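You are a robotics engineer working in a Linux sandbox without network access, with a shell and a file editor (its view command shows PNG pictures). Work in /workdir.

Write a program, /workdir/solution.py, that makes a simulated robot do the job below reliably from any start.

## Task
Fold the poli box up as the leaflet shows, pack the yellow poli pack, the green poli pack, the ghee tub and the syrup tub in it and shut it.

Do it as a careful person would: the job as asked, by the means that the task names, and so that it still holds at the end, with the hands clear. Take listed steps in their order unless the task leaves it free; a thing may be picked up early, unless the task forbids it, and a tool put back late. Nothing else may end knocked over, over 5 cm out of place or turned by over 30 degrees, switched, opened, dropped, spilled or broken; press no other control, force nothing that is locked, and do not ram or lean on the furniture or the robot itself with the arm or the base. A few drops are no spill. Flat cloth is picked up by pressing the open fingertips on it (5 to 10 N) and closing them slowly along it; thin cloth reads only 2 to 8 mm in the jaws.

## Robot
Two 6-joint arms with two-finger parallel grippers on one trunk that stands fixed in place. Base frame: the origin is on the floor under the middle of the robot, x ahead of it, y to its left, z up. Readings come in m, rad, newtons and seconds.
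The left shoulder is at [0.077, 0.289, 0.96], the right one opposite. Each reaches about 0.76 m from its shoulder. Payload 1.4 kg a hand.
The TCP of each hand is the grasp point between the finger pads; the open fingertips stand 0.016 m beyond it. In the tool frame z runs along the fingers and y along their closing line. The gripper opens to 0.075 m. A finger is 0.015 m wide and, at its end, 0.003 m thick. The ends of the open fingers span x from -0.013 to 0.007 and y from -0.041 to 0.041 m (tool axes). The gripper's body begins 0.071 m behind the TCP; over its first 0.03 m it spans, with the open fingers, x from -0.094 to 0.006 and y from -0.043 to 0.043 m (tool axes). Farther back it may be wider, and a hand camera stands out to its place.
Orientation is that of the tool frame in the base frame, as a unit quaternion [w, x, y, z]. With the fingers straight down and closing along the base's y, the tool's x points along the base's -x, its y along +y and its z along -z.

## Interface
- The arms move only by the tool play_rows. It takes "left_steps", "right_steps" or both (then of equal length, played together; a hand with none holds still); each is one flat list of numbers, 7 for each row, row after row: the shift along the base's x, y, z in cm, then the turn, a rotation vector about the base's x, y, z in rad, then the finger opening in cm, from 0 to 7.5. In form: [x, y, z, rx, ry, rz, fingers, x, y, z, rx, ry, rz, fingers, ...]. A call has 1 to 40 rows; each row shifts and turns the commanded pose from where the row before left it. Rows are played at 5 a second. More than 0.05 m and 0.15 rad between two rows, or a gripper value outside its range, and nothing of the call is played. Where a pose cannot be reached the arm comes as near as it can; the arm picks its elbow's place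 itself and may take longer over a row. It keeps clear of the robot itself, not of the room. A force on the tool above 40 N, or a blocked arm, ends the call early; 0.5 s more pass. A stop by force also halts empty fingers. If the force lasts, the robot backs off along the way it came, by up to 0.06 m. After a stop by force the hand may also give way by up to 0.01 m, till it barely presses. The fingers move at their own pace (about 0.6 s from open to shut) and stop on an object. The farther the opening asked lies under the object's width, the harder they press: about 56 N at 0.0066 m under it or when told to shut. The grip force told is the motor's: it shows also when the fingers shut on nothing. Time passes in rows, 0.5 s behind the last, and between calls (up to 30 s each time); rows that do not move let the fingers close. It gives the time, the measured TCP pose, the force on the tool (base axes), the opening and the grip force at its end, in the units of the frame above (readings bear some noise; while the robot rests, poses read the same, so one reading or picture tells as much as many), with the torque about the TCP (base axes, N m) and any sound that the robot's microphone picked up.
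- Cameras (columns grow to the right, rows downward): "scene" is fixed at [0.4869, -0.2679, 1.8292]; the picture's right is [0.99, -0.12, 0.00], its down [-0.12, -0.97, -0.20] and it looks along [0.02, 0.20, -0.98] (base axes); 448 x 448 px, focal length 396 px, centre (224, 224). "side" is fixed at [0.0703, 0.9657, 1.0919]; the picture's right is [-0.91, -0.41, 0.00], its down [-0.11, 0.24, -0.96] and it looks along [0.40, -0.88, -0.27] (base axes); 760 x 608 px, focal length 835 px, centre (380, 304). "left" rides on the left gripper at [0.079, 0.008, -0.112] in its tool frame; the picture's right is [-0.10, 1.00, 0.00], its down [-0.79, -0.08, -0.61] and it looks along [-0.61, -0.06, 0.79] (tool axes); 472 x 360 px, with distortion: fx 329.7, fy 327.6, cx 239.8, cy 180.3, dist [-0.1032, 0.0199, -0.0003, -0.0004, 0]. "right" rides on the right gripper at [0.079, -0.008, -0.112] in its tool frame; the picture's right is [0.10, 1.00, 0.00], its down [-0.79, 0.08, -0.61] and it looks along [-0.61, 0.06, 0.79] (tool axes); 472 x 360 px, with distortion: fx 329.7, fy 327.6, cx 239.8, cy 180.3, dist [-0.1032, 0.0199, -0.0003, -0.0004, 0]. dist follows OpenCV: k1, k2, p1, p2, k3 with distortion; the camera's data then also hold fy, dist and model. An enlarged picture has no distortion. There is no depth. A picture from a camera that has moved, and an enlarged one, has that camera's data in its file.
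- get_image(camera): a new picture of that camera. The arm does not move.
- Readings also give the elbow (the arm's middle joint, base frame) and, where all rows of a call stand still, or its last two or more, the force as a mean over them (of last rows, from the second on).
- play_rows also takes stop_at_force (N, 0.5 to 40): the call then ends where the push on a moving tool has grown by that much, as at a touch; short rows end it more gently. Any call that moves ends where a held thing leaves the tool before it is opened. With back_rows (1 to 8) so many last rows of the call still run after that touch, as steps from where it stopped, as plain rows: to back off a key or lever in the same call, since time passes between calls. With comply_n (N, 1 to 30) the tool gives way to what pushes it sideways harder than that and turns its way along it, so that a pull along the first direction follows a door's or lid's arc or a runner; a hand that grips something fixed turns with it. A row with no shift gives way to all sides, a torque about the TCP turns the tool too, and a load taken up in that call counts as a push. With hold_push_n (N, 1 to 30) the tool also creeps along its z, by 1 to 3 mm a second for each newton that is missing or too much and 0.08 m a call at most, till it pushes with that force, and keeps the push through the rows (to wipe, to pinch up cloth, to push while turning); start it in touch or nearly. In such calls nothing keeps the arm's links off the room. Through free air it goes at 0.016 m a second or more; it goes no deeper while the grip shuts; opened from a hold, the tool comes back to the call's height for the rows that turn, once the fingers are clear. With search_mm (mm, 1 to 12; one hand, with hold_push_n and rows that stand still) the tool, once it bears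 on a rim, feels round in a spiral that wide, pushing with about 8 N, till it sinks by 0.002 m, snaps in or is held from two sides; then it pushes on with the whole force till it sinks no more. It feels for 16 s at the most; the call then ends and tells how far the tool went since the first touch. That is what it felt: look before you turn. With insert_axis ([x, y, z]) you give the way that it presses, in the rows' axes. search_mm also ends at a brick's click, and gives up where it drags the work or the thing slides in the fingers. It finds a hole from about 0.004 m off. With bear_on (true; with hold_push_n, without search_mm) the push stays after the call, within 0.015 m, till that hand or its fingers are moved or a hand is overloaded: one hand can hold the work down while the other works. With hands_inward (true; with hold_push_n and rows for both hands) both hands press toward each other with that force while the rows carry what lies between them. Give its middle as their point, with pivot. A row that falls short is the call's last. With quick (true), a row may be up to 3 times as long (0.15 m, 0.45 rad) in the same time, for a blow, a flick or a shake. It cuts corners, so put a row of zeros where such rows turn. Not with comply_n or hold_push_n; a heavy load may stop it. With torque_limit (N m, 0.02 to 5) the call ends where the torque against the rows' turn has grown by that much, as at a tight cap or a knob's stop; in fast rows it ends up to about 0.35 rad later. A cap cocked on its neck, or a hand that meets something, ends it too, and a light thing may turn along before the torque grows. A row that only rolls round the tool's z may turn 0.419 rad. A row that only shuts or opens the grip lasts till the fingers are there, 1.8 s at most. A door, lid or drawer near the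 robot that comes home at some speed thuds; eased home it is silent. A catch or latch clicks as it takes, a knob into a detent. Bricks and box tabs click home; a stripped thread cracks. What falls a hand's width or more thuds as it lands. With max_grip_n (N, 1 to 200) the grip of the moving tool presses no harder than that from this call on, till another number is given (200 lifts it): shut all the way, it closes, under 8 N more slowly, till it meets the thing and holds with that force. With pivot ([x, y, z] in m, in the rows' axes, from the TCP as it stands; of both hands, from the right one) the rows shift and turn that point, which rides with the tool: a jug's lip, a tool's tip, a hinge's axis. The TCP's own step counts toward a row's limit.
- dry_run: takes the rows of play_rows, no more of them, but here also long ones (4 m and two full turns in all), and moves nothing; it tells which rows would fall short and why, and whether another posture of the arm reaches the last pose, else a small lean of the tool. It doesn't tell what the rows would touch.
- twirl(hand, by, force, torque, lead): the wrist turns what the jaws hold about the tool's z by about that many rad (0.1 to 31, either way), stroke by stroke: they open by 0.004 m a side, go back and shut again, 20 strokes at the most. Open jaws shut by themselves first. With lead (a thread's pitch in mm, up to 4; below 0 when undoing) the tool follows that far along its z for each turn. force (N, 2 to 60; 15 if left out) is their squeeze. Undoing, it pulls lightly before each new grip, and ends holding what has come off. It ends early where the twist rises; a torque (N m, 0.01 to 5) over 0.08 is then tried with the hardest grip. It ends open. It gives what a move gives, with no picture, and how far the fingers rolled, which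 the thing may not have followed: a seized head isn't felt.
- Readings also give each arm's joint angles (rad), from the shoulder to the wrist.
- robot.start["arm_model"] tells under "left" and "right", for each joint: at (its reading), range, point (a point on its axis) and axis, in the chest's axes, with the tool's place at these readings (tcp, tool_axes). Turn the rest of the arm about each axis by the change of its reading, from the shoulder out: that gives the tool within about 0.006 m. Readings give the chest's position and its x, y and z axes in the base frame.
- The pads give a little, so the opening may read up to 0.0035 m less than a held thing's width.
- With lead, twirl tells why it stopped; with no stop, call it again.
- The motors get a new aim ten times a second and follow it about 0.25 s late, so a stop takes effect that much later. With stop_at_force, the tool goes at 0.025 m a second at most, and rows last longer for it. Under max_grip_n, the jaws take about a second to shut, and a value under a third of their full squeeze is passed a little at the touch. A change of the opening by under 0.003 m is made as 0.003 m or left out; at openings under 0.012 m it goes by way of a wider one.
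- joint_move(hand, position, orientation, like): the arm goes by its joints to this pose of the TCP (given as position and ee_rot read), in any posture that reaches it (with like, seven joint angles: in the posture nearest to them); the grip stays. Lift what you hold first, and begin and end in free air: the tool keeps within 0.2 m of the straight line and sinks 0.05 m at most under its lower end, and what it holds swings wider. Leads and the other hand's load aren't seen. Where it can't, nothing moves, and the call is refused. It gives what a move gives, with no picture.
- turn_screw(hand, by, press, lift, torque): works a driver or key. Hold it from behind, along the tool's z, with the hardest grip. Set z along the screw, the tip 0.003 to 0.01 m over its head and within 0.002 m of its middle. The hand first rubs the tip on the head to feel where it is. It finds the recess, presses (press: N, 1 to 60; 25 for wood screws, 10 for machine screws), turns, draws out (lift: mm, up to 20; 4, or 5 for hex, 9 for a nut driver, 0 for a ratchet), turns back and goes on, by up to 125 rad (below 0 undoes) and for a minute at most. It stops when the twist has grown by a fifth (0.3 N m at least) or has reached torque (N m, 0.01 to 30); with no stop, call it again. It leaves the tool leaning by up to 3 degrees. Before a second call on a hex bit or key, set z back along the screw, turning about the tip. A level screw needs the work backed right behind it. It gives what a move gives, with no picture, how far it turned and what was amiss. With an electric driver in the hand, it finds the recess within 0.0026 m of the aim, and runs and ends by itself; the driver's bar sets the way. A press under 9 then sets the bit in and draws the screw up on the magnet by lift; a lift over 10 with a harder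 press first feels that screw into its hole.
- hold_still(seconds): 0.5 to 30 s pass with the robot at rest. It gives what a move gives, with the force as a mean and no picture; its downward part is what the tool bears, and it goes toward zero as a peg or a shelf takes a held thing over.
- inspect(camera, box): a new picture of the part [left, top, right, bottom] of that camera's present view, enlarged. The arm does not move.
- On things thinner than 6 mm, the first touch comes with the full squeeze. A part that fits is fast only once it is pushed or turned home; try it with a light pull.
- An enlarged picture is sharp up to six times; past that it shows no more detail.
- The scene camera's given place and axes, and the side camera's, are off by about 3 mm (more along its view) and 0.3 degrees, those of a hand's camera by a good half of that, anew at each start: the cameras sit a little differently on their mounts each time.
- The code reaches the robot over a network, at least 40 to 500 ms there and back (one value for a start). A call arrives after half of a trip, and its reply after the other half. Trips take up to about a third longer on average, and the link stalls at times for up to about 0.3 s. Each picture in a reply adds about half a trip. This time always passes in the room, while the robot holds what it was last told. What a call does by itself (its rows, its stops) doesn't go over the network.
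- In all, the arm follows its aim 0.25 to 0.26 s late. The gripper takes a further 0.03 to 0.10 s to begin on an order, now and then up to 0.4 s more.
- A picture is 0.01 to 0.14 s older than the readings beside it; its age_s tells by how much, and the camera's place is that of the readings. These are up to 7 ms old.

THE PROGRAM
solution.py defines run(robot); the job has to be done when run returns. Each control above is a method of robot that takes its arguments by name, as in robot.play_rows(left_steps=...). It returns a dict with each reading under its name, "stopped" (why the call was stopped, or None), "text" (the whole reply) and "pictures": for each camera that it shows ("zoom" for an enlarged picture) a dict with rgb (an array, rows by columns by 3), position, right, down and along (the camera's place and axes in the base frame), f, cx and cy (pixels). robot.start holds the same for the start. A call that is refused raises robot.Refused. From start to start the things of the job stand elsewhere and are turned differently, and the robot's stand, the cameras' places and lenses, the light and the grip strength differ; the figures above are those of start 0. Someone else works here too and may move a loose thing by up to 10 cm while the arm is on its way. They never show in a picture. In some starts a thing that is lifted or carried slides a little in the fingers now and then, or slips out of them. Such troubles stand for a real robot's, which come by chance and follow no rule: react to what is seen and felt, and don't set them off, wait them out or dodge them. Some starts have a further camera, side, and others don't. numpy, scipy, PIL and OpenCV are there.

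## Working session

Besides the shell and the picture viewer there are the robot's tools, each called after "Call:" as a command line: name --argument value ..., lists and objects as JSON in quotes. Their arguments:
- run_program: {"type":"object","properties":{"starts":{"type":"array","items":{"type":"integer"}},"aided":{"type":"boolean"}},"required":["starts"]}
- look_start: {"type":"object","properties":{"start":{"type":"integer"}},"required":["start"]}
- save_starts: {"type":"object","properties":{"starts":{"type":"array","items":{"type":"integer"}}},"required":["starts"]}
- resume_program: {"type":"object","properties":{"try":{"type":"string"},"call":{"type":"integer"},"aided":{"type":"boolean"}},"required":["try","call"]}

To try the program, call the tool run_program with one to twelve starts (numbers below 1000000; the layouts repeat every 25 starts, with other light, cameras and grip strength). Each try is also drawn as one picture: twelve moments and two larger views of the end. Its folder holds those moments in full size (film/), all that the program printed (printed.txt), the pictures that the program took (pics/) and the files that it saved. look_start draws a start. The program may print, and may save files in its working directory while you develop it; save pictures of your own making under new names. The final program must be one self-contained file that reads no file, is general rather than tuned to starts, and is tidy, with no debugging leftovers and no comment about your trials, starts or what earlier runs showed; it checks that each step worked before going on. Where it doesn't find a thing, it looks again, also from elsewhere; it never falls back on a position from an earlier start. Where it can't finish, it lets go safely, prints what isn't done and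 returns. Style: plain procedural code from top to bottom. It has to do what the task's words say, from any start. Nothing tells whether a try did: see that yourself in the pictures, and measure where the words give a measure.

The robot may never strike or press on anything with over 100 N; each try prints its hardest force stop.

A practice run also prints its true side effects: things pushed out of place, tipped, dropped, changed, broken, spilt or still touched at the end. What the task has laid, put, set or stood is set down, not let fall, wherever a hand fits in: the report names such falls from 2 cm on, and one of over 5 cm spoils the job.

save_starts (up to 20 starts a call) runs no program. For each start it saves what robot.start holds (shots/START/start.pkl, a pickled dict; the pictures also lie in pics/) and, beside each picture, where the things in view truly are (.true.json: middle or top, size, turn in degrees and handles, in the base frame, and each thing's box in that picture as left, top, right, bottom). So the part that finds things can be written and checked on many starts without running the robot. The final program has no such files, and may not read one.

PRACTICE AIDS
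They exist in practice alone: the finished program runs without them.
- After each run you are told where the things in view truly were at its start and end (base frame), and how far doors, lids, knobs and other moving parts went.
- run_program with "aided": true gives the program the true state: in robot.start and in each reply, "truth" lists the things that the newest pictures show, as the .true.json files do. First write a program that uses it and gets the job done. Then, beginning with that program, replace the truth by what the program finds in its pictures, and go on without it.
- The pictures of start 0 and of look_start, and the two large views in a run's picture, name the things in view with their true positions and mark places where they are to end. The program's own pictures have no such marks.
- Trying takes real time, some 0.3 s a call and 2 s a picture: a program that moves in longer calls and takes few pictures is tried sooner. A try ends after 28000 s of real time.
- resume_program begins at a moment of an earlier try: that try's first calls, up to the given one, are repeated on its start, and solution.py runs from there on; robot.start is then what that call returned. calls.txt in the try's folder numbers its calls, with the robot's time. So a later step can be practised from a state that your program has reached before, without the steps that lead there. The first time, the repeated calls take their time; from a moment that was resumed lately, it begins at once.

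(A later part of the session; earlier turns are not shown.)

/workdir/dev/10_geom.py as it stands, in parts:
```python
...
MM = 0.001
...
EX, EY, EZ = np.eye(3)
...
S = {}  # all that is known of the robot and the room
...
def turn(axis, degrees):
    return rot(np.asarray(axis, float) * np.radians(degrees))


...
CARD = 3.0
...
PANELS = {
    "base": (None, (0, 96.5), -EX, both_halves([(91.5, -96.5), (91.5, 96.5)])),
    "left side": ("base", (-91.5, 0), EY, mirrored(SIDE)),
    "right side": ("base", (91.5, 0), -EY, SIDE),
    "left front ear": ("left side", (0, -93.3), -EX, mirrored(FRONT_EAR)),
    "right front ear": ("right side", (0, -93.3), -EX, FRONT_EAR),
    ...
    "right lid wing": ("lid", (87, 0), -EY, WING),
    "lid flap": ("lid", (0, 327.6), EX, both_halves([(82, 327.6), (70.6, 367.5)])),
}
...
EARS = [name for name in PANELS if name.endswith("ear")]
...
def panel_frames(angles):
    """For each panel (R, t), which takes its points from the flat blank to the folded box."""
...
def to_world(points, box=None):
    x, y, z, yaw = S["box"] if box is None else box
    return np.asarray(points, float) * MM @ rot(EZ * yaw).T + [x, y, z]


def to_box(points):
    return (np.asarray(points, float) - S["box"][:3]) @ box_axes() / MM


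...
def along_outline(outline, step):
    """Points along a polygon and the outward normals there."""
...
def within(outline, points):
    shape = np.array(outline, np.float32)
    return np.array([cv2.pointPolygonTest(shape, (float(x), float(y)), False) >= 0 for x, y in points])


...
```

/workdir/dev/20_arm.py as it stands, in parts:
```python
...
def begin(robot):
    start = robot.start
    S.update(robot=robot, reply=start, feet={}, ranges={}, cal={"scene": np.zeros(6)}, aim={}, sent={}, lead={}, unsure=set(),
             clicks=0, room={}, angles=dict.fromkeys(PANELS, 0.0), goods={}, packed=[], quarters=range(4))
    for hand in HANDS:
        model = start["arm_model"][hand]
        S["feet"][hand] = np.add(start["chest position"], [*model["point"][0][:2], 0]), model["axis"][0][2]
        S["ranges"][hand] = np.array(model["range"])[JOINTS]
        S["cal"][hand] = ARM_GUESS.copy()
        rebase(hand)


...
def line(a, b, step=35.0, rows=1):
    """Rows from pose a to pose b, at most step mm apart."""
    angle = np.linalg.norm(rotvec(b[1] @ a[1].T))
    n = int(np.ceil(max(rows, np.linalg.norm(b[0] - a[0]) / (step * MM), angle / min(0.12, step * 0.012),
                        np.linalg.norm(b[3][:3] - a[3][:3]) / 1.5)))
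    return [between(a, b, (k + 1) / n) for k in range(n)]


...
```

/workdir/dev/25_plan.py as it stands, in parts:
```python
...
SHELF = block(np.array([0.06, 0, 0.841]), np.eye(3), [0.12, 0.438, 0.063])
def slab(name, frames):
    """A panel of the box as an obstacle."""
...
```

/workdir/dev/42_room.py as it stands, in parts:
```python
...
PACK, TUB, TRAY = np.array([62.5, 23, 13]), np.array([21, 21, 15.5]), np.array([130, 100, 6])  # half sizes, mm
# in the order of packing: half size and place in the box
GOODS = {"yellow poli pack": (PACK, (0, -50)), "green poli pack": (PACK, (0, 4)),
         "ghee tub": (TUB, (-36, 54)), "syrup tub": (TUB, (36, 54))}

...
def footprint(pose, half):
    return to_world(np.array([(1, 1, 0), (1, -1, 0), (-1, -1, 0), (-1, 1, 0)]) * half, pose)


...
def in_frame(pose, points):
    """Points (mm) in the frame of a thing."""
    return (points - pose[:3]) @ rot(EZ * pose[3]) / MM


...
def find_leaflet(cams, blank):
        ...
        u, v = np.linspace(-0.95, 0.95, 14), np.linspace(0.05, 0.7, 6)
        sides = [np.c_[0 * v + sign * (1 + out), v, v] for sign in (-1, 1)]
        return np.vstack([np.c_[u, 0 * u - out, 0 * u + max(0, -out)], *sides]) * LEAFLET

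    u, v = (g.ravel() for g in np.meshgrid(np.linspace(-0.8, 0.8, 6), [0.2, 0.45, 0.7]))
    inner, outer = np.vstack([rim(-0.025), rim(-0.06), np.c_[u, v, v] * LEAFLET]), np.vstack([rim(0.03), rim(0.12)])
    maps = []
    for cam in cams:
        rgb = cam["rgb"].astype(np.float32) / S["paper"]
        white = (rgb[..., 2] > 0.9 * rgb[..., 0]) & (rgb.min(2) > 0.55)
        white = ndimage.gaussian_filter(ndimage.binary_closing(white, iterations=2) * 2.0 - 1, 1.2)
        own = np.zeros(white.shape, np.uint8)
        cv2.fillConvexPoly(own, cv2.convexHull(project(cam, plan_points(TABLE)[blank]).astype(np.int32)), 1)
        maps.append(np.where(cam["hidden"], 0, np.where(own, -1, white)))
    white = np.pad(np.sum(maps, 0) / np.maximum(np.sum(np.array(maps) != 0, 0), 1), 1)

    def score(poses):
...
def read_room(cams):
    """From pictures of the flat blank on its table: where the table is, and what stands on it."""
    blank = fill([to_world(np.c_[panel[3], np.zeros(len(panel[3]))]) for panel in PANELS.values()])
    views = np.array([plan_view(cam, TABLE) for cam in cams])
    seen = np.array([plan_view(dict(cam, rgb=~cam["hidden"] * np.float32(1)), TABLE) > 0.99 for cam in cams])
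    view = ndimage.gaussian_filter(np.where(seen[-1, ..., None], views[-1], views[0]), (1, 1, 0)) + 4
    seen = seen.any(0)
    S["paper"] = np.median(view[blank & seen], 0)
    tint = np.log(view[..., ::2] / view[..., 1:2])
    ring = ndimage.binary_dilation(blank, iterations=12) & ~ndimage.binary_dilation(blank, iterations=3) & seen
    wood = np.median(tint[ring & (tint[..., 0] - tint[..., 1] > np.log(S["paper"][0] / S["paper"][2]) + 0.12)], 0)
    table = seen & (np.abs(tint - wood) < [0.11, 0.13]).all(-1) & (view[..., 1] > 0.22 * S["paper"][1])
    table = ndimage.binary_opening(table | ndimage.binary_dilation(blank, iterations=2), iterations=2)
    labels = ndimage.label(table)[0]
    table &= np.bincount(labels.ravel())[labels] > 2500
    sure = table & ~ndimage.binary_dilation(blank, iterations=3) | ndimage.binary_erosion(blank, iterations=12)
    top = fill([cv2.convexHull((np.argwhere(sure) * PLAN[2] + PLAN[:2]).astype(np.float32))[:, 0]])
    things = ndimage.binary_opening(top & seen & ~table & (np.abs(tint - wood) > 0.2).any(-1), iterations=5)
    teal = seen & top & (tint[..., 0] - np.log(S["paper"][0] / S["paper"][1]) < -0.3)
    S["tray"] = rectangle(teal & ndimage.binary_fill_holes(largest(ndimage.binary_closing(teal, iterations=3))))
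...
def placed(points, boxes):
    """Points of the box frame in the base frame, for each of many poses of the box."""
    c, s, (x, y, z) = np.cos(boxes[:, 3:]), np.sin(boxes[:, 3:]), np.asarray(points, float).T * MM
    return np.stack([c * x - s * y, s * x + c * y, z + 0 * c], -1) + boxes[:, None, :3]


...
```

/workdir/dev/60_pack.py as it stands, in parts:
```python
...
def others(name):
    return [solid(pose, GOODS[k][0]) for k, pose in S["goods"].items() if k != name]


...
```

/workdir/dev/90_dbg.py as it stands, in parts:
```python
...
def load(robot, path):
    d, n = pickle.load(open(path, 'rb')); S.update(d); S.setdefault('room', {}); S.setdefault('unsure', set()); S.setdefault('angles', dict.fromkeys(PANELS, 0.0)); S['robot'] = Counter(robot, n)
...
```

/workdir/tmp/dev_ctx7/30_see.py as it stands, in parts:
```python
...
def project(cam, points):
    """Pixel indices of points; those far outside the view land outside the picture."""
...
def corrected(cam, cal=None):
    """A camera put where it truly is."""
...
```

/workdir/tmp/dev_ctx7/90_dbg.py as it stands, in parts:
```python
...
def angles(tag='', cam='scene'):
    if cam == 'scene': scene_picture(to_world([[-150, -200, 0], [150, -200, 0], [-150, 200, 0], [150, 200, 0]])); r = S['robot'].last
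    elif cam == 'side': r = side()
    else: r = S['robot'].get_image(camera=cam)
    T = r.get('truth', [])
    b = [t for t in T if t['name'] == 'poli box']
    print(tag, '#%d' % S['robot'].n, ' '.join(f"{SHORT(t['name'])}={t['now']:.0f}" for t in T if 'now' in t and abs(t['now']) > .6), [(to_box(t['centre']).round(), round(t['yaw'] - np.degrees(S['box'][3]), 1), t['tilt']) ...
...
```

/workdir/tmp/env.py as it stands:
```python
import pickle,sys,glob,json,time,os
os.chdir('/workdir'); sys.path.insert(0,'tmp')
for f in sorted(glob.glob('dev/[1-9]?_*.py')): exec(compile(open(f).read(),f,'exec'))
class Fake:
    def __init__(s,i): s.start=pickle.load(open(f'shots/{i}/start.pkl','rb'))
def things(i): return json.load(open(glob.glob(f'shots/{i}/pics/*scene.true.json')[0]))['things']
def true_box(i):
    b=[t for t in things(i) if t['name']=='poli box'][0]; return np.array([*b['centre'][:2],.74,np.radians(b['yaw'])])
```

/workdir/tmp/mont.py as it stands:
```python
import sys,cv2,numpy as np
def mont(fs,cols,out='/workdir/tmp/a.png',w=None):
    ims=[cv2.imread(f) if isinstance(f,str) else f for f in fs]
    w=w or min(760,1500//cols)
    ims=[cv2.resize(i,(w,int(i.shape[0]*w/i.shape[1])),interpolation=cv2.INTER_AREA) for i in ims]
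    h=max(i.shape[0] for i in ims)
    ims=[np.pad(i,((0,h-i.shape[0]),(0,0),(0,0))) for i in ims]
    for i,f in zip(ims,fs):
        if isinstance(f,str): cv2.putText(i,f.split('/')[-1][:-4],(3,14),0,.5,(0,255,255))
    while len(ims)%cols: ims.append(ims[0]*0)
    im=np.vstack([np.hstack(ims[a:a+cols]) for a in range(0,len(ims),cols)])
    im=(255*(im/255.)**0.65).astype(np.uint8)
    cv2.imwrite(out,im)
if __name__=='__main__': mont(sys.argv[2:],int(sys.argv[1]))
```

```bash
cd /workdir; export OMP_NUM_THREADS=1; (nice python3 tmp/ideal.py 0 7 1 2 3 4 5 6 7 8 9 10 11 12 >/dev/null 2>&1 &) ; (nice python3 tmp/ideal.py 0 7 13 14 15 16 17 18 19 20 21 22 23 24 >/dev/null 2>&1 &); python3 tmp/mont.py 4 runs/054_start0/pics/267_zoom.png runs/054_start0/pics/337_zoom.png runs/058_start0/pics/409_zoom.png runs/072_start0/pics/482_zoom.png runs/072_start0/pics/508_zoom.png runs/073_start0/pics/535_zoom.png runs/073_start0/pics/552_zoom.png runs/073_start0/pics/616_zoom.png
```

```text
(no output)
```

View /workdir/tmp/a.png

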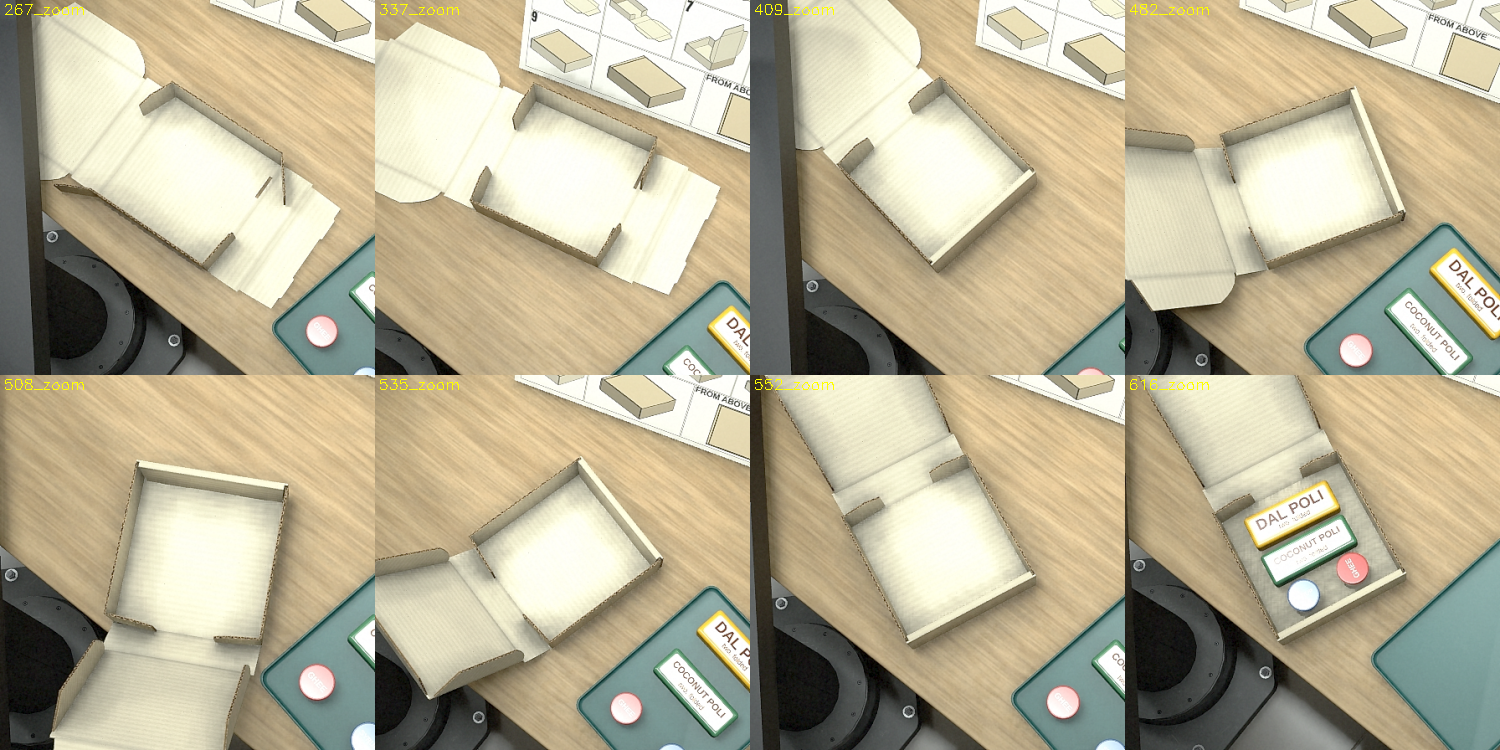

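```bash
cd /workdir; ls runs/053_start3 runs/074_start0 runs/074_start0/pics | head -60; grep -ril "someone\|somebody" runs/*/*.txt | head; tail -n 3 tmp/ideal/*.txt | grep -v '^$' | head -40; python3 - <<'E'
import pickle,cv2,numpy as np
ims=[]
for i in range(12):
    d=pickle.load(open(f'runs/053_start{i}/state_cal.pkl','rb'))[0]
    if 'traypic' in d: ims.append(cv2.resize(d['traypic']['rgb'][...,::-1],(375,375)))
while len(ims)%4: ims.append(ims[0]*0)
cv2.imwrite('tmp/a.png',np.vstack([np.hstack(ims[k:k+4]) for k in range(0,len(ims),4)]))
E
```

```text
runs/053_start3:
calls.txt
film
film.png
pics
printed.txt
solution.py
state_cal.pkl

runs/074_start0:
calls.txt
film
film.png
pics
printed.txt
solution.py
state_pressed.pkl

runs/074_start0/pics:
629_zoom.json
629_zoom.png
633_zoom.json
633_zoom.png
635_zoom.json
635_zoom.png
637_zoom.json
637_zoom.png
639_zoom.json
639_zoom.png
641_zoom.json
641_zoom.png
643_zoom.json
643_zoom.png
645_zoom.json
645_zoom.png
647_zoom.json
647_zoom.png
649_zoom.json
649_zoom.png
651_zoom.json
651_zoom.png
652_zoom.json
652_zoom.png
654_zoom.json
654_zoom.png
656_zoom.json
656_zoom.png
658_zoom.json
658_zoom.png
==> tmp/ideal/0.txt <==
sliding the tray to [ 608. -147.   34.]
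-- tray_home 1s rows 4957
DONE 0
==> tmp/ideal/1.txt <==
tilt_box back wall
  merit 65 l c3 [-93, 45, 23] t10 r-51 None
push_lid back wall
==> tmp/ideal/13.txt <==
pry left side
  merit 62 l c8 [-112, -6, 3] t15 r-59 None
lift_side left side
==> tmp/ideal/24.txt <==
    def read_pose(h): return S['sent'][h]
                             ~~~~~~~~~^^^
KeyError: 'left'
```

View /workdir/tmp/a.png

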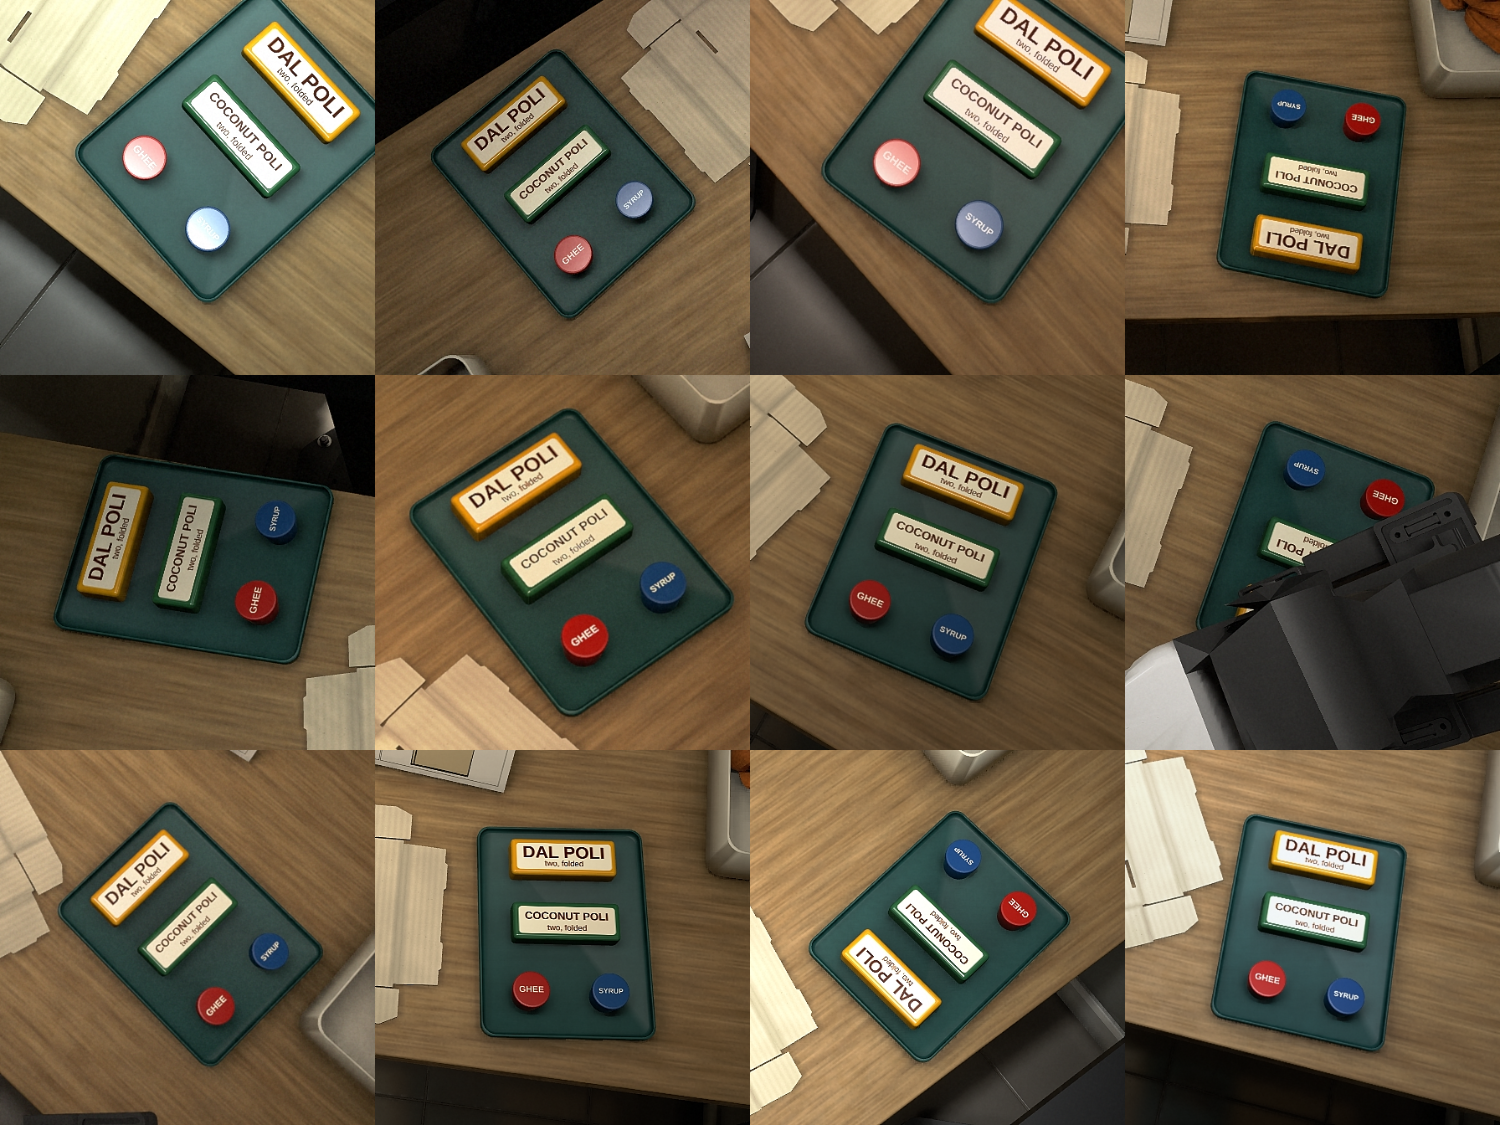

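```bash
cd /workdir; cat > dev/44_track.py <<'E'


# ---------------------------------------------------------------- following the box, the tray and the goods

def tints(cam, blur=0.8):
    """The logarithms of a picture's red, green and blue, less those of the card; what is hidden has none."""
    rgb = ndimage.gaussian_filter(cam["rgb"].astype(np.float32), (blur, blur, 0))
    rgb[cam["hidden"]] = np.nan
    return np.moveaxis(np.log((rgb + 8) / (np.float32(S["paper"][cam.get("hand", "scene")]) + 8)), -1, 0)


def probe(image, cam, points):
    """A picture's values at points in the room."""
    uv = project(cam, points).astype(np.float32).reshape(-1, points.shape[-2], 2)
    return cv2.remap(image, uv, None, cv2.INTER_LINEAR, borderValue=np.nan).reshape(points.shape[:-1])


def search(score, pose, reach, spin, size):
    """The pose within a reach (m) and a spin (degrees) that scores best, and its score. The thing is so many m across."""
    for step in (0.004, 0.002, 0.001, 0.0005):
        n, m = int(reach / step), int(np.radians(spin) * size / step / 2)
        poses = pose + np.mgrid[-n:n + 1, -n:n + 1, 0:1, -m:m + 1].reshape(4, -1).T * [step, step, 0, 2 * step / size]
        scores = np.concatenate([score(part) for part in np.array_split(poses, len(poses) // 2000 + 1)])
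        pose, reach, spin = poses[scores.argmax()], 1.1 * step, np.degrees(2.2 * step / size) * (spin > 0)
    return pose, scores.max()


def screened(points, eye, solids):
    """Whether solids stand between points and an eye."""
    hidden, rays = np.zeros(len(points), bool), eye - points
    for A, b in solids:
        room, rate = b - points @ A.T, rays @ A.T + 1e-12
        first, last = np.where(rate < 0, room / rate, 0.005).max(1), np.where(rate > 0, room / rate, 1).min(1)
        hidden |= np.maximum(first, 0.005) < last
    return hidden


def box_edges():
    """For each panel: points on its outline, their normals, and the names of the creases that they lie on."""
    edges = {}
    for name, (parent, _, _, outline) in PANELS.items():
        points, normals = along_outline(outline, 4)
        crease = np.full(len(points), "cut", object)
        for neighbour, (its_parent, _, _, its_outline) in PANELS.items():
            if neighbour == parent or its_parent == name:
                crease[within(its_outline, points + normals)] = name if neighbour == parent else neighbour
        edges[name] = np.c_[points, np.full(len(points), CARD / 2)], np.c_[normals, np.zeros(len(points))], crease
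    return edges


def edge_frames(angles):
    """The edge points in the box frame, the ways out of their panels, and the normals of the panels' inner faces."""
    frames = panel_frames(angles)
    return [np.vstack(column) for column in zip(*(
        (points @ frames[name][0].T + frames[name][1], normals @ frames[name][0].T, 0 * points + frames[name][0][:, 2])
        for name, (points, normals, _) in S["edges"].items()))]


def edge_probes(angles, cam, width):
    """Which edge points show, the way across them in the picture, and for each two pale points and a dark one.

    A cut edge that faces the camera is a dark line. A face that looks up is paler than what lies beyond it.
    """
    points, out, face = edge_frames(angles)
    view = to_box(cam["position"]) - points
    view /= np.linalg.norm(view, axis=1)[:, None]
    across = np.cross(np.cross(face, out), view)
    across *= (np.sign((across * out).sum(1)) / np.linalg.norm(across, axis=1))[:, None]
    creases, facing_eye = np.concatenate([edge[2] for edge in S["edges"].values()]), (face * view).sum(1)
    cut, folded = creases == "cut", np.array([angles.get(name, 0) > 60 for name in creases])
    dark = cut & ((out * view).sum(1) > 0.6)
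    pale = ~dark & (np.abs(facing_eye) > 0.45) & (np.sign(facing_eye) * face[:, 2] > 0.3) & (cut | folded & (facing_eye < 0))
    points = points + face * (np.sign(facing_eye) * pale * CARD / 2)[:, None]
    frames, shown = panel_frames(angles), np.flatnonzero(dark | pale)
    solids = [SHELF, *S["room"].values(), *others(None), *(slab(name, frames) for name in PANELS)]
    shown = shown[~screened(to_world(points[shown]), cam["position"], solids)]
    offsets = np.where(dark[shown, None], [-1.5 - width, 1.5 + width, 0], [-width, -width, width])
    return shown, across[shown], points[shown] + offsets.T[..., None] * across[shown]


def contrast(image, cam, probes):
    """How clearly (0 to 1) edges show at probes; less than 0 where there is none, and 0 where they are hidden."""
    one, two, dark = np.moveaxis(probe(image, cam, probes), -2, 0)
    step = np.maximum(0.75 * np.minimum(one, two) + 0.25 * np.maximum(one, two) - dark, 0)
    return np.nan_to_num(step / (step + 0.15) - 0.25)


def fit_box(cam, image, doubts):
    """Adjust the box's pose and the angles that are in doubt till its edges fall on those in a picture."""
    names, prior = list(doubts), np.diag(np.array([50, 50, 20, *doubts.values()]) ** -2.0)
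    total = np.zeros(len(prior))
    for width in (5, 4, 3, 2):
        shown, across, probes = edge_probes(S["angles"], cam, 1.2)
        offsets = np.arange(-width, width + 0.1, 0.4)
        scores = contrast(image, cam, to_world(probes + offsets[:, None, None, None] * across))
        peak, points = scores.argmax(0), edge_frames(S["angles"])[0][shown]
        found = (scores.max(0) > 0.12) & (peak > 0) & (peak < len(offsets) - 1)
        shifts = [EX, EY, np.cross(EZ, points) * np.radians(1)]
        shifts += [edge_frames({**S["angles"], name: S["angles"][name] + 1})[0][shown] - points for name in names]
        J, step = np.stack([(shift * across).sum(1) for shift in shifts], 1), np.zeros(len(prior))
        for _ in range(5):
            weight = 0.3 * found / (1 + ((offsets[peak] - J @ step) / (width / 3)) ** 2)
            step = np.linalg.solve(J.T @ (J * weight[:, None]) + prior, J.T @ (weight * offsets[peak]) - prior @ total)
        total += step
        S["box"] = np.r_[to_world([*step[:2], 0]), S["box"][3] + np.radians(step[2])]
        S["angles"].update({name: S["angles"][name] + change for name, change in zip(names, step[3:])})
    scores = contrast(image, cam, to_world(edge_probes(S["angles"], cam, 1.2)[2]))
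    return (scores > 0.1).sum() / max(80, (scores != 0).sum())


def track_box(cam, expected, reach, spin):
    """Find the box near where it was, and the angles of the panels that were to change. Tells what share of its edges shows."""
    sharp, soft = (2 * t[2] - t[0] * 0.7 for t in (tints(cam, 0.7), tints(cam, 1.3)))

    def fit(angles):
        return contrast(soft, cam, to_world(edge_probes(angles, cam, 2.0)[2])).sum()

    def find_pose(reach, spin):
        probes = edge_probes(S["angles"], cam, 2.5)[2][:, ::3]
        S["box"] = search(lambda poses: contrast(soft, cam, placed(probes.reshape(-1, 3), poses).reshape(-1, *probes.shape)).sum(1),
                          S["box"], reach, spin, 0.35)[0]

    before = dict(S["angles"])
    S["angles"].update(expected)
    find_pose(reach, spin)
    if expected:
        states = [{**before, **{k: before[k] + (v - before[k]) * s for k, v in expected.items()}} for s in np.linspace(0, 1, 16)]
        S["angles"] = max(states[::-1], key=fit)
        find_pose(0.012, 3)
        for name in list(expected) * min(len(expected), 2):
            low = -45 if name in EARS or name == "lid flap" else 0
            S["angles"] = max(({**S["angles"], name: a} for a in np.arange(low, 115.0, 3)),
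                              key=lambda angles: fit(angles) - abs(angles[name] - S["angles"][name]) / 30)
    return fit_box(cam, sharp, {name: 10 if name in expected else 2.5 for name, a in S["angles"].items() if name in expected or abs(a) > 10})


def hue_of(name, cam):
    """How much (0 to 1) each pixel has the colour of the tray or of one of the goods."""
    r, g, b = tints(cam)
    hue = {"tray": (g - r - 0.05) / 0.3, "yellow poli pack": (np.minimum(r, g) - b - 0.45) / 0.5,
           "green poli pack": (g - np.maximum(r, b) - 0.05) / 0.35, "ghee tub": (r + b - 2 * g + 0.1 + np.minimum(r - g, 0)) / 0.7,
           "syrup tub": (b - g - np.maximum(r - g, 0) - 0.05) / 0.4}[name]
    return np.clip(hue, 0, 1), b


def locate(name, cam, pose, reach, spin):
    """The pose of the tray or of one of the goods, and how well (0 to 1) it shows there."""
    hue, blue = hue_of(name, cam)
    half = TRAY if name == "tray" else GOODS[name][0]
    if half is TUB:
        normals = np.array([turn(EZ, a)[:2, 0] for a in range(0, 360, 12)])
        points = normals * half[0]
    else:
        corners = np.array([(1, 1), (-1, 1), (-1, -1), (1, -1)]) * (half[:2] - LABEL * (half is PACK))
        points, normals = along_outline(corners, half[0] / 7)
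    beyond = (normals @ in_frame(pose, cam["position"])[:2] < 0) | (half is PACK)
    rings = np.vstack([np.c_[points + normals * off, 2 * half[2] * beyond] for off in (-2.2, 2.2)])

    def score(poses):
        world = placed(rings, poses).reshape(len(poses), 2, -1, 3)
        inner, outer = np.moveaxis(probe(hue, cam, world), 1, 0)
        if half is PACK:  # a white label in a coloured border
            step = np.clip(-np.diff(probe(blue, cam, world), axis=1)[:, 0] / 1.2, -0.2, 1)
            gain = step * (0.3 + 0.7 * outer)
        else:
            gain = inner - outer
        return np.nansum(gain, 1) / np.maximum(np.isfinite(gain).sum(1), 0.6 * len(points))

    return search(score, pose, reach, spin * (half is not TUB), 2 * half[0] * MM)


LABEL = np.array([5.5, 5.0])
E
python3 - <<'E'
s=open('/workdir/dev/42_room.py').read()
s=s.replace('''rgb = cam["rgb"].astype(np.float32) / S["paper"]''','''rgb = cam["rgb"].astype(np.float32) / S["paper"]["scene"]''')
s=s.replace('''    S["paper"] = np.median(view[blank & seen], 0)''','''    paper = S["paper"]["scene"] = np.median(view[blank & seen], 0)''')
s=s.replace('S["paper"][0]','paper[0]').replace('S["paper"][1]','paper[1]').replace('S["paper"][2]','paper[2]')
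open('/workdir/dev/42_room.py','w').write(s)
s=open('/workdir/dev/20_arm.py').read()
s=s.replace('clicks=0, room={},','clicks=0, room={}, paper={}, sights=[],')
open('/workdir/dev/20_arm.py','w').write(s)
E
cat > tmp/t20.py <<'E'
exec(open('/workdir/tmp/env.py').read())
ims=[]
for i in range(12):
    d=pickle.load(open(f'runs/053_start{i}/state_cal.pkl','rb'))[0]
    S.clear(); S.update(d); S['paper']={}; S['room']={}; S['goods']={}
    read_room([d['first'],d['scene']]); cam=corrected(d['traypic']); T=things(i); tb=true_box(i); off=S['box']-tb
    t0=time.time(); tray,q=locate('tray',cam,S['tray'],0.03,10); tr=[t for t in T if t['name']=='order tray'][0]
    out=['%d tray %.2f %s'%(i,q,((tray-off)[:2]-tr['centre'][:2])*1000)+' %.1f'%((np.degrees(tray[3])-tr['yaw']+45)%90-45)]
    im=cv2.resize(cam['rgb'][...,::-1],None,fx=2,fy=2)
    for n in GOODS:
        p,q=locate(n,cam,tray+[0,0,.004,0],0.13,90); p,q=locate(n,cam,p,0.008,6)
        c=min([t for t in T if 'tub' in t['name'] or 'pack' in t['name']],key=lambda t:np.linalg.norm(t['centre'][:2]-p[:2]))
        out.append('%s %.2f %s %.1f'%(n[:3],q,((p-off)[:2]-c['centre'][:2])*1000,(np.degrees(p[3])-c['yaw']+45)%90-45 if 'pack' in n else 0))
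        h=GOODS[n][0]; cv2.polylines(im,[(project(cam,footprint(p,h)+EZ*2*h[2]*MM)*2+.5).round().astype(np.int32)],True,(255,0,255),1)
    print(*out,'%.0fs'%(time.time()-t0)); ims.append(cv2.resize(im,(500,500),interpolation=cv2.INTER_AREA))
cv2.imwrite('tmp/a.png',np.vstack([np.hstack(ims[k:k+3]) for k in range(0,6,3)]))
E
OMP_NUM_THREADS=1 python3 tmp/t20.py
```

```text
Traceback (most recent call last):
  File "/workdir/tmp/t20.py", line 7, in <module>
    t0=time.time(); tray,q=locate('tray',cam,S['tray'],0.03,10); tr=[t for t in T if t['name']=='order tray'][0]
                                                                    ~~~~~~~~~~~~~~~~~~~~~~~~~~~~~~~~~~~~~~~~~^^^
IndexError: list index out of range
```

```bash
cd /workdir; python3 -c "
import json,glob
for i in (0,1,7):
  for t in json.load(open(glob.glob(f'shots/{i}/pics/*scene.true.json')[0]))['things']: print(i,{k:v for k,v in t.items() if k in('name','centre','top','size','yaw')})
" | grep -v "poli box " | head -30
```

```text
0 {'name': 'poli box', 'centre': [0.373, 0.09, 0.741], 'size': [0.183, 0.193, 0.003], 'yaw': 49.0}
0 {'name': 'poli pack', 'centre': [0.678, -0.099, 0.757], 'size': [0.125, 0.046, 0.026], 'yaw': -55.0}
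0 {'name': 'poli pack', 'centre': [0.612, -0.145, 0.757], 'size': [0.125, 0.046, 0.026], 'yaw': -55.0}
0 {'name': 'ghee tub', 'centre': [0.516, -0.156, 0.759], 'size': [0.042, 0.042, 0.031], 'yaw': -55.0}
0 {'name': 'syrup tub', 'centre': [0.568, -0.23, 0.759], 'size': [0.042, 0.042, 0.031], 'yaw': -55.0}
1 {'name': 'poli box', 'centre': [0.407, 0.157, 0.741], 'size': [0.183, 0.193, 0.003], 'yaw': 7.0}
1 {'name': 'poli pack', 'centre': [0.328, -0.183, 0.757], 'size': [0.125, 0.046, 0.026], 'yaw': 98.0}
1 {'name': 'poli pack', 'centre': [0.407, -0.172, 0.757], 'size': [0.125, 0.046, 0.026], 'yaw': 98.0}
1 {'name': 'ghee tub', 'centre': [0.498, -0.205, 0.759], 'size': [0.042, 0.042, 0.031], 'yaw': 98.0}
1 {'name': 'syrup tub', 'centre': [0.485, -0.116, 0.759], 'size': [0.042, 0.042, 0.031], 'yaw': 98.0}
7 {'name': 'poli box', 'centre': [0.359, -0.152, 0.741], 'size': [0.183, 0.193, 0.003], 'yaw': 3.0}
7 {'name': 'poli pack', 'centre': [0.31, -0.517, 0.757], 'size': [0.125, 0.046, 0.026], 'yaw': 92.0}
7 {'name': 'poli pack', 'centre': [0.39, -0.514, 0.757], 'size': [0.125, 0.046, 0.026], 'yaw': 92.0}
7 {'name': 'ghee tub', 'centre': [0.476, -0.556, 0.759], 'size': [0.042, 0.042, 0.031], 'yaw': 92.0}
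7 {'name': 'syrup tub', 'centre': [0.473, -0.466, 0.759], 'size': [0.042, 0.042, 0.031], 'yaw': 92.0}
```

```bash
cd /workdir; python3 - <<'E'
s=open('tmp/t20.py').read()
s=s.replace("; tr=[t for t in T if t['name']=='order tray'][0]","")
s=s.replace("""    out=['%d tray %.2f %s'%(i,q,((tray-off)[:2]-tr['centre'][:2])*1000)+' %.1f'%((np.degrees(tray[3])-tr['yaw']+45)%90-45)]""","""    out=['%d tray %.2f %s'%(i,q,((tray-S['tray'])*[1000,1000,0,57.3])[[0,1,3]])]""")
s=s.replace("    for n in GOODS:","    cv2.polylines(im,[(project(cam,footprint(tray,TRAY)+EZ*.012)*2+.5).round().astype(np.int32)],True,(255,0,255),1)\n    for n in GOODS:")
open('tmp/t20.py','w').write(s)
E
OMP_NUM_THREADS=1 python3 tmp/t20.py
```

```text
0 tray 0.99 [-5.5 -5.5 -0.2] yel 1.00 [-3.7 -4.3] -0.5 gre 0.75 [-2.7 -2.8] -1.0 ghe 0.89 [-1.7 -1.3] 0.0 syr 0.48 [-2.7 -3.3] 0.0 3s
1 tray 0.97 [-5.  -1.5  0. ] yel 1.00 [ 3.8 -2.1] 0.3 gre 0.78 [ 3.3 -0.6] 0.3 ghe 0.97 [ 0.8 -1.1] 0.0 syr 0.70 [ 0.3 -0.1] 0.0 2s
2 tray 0.99 [-9.5 -5.   0.7] yel 1.00 [1.8 1.7] 0.0 gre 0.68 [2.3 1.7] 0.5 ghe 0.94 [3.8 1.7] 0.0 syr 0.67 [4.8 2.7] 0.0 3s
3 tray 0.92 [ 4.5 10.   1.5] yel 1.00 [6.3 1.7] 1.7 gre 0.63 [6.3 3.7] 1.7 ghe 0.73 [9.8 5.2] 0.0 syr 0.59 [7.8 5.7] 0.0 2s
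4 tray 0.89 [3.  5.5 1.3] yel 0.98 [12.1 -2.5] 0.7 gre 0.67 [ 9.6 -3. ] 1.0 ghe 0.84 [ 5.1 -4. ] 0.0 syr 0.61 [ 5.6 -6.5] 0.0 3s
5 tray 0.55 [ 1.  -1.5 -0.4] yel 1.00 [-2.8 -2.4] -0.8 gre 0.67 [-1.8 -1.4] -0.6 ghe 0.90 [ 1.2 -1.4] 0.0 syr 0.60 [ 0.7 -1.9] 0.0 3s
6 tray 0.91 [-3.  -9.5  0.2] yel 0.98 [-1.2 -2.8] -0.0 gre 0.65 [-1.2 -1.8] 0.3 ghe 0.86 [0.3 1.2] 0.0 syr 0.64 [0.8 0.2] 0.0 3s
7 tray 0.51 [-5.5  5.   1.1] yel 0.15 [ 3.3 -1.6] 0.4 gre 0.32 [2.3 0.4] -0.2 ghe 0.75 [ 5.8 -1.6] 0.0 syr 0.62 [ 5.3 -0.6] 0.0 3s
8 tray 0.90 [-4.5 -5.  -1.1] yel 0.99 [-5.2 -3.2] -2.2 gre 0.68 [-6.2 -2.7] -1.6 ghe 0.98 [-4.7 -2.2] 0.0 syr 0.65 [-4.7 -4.2] 0.0 3s
9 tray 0.94 [-5.5 12.   1.1] yel 0.99 [4.5 5.9] 1.8 gre 0.61 [5.5 5.9] 1.8 ghe 0.85 [9.  3.9] 0.0 syr 0.63 [11.   4.9] 0.0 3s
10 tray 0.81 [10.5  7.   0. ] yel 0.94 [1.6 2.2] 0.9 gre 0.55 [0.6 2.2] -0.2 ghe 0.75 [ 1.6 -2.3] 0.0 syr 0.62 [ 2.1 -1.8] 0.0 3s
11 tray 0.87 [7.5 3.  0.7] yel 1.00 [2.  3.1] 0.7 gre 0.58 [2.5 2.6] 0.8 ghe 0.75 [6.  3.1] 0.0 syr 0.58 [7.  2.1] 0.0 3s
```

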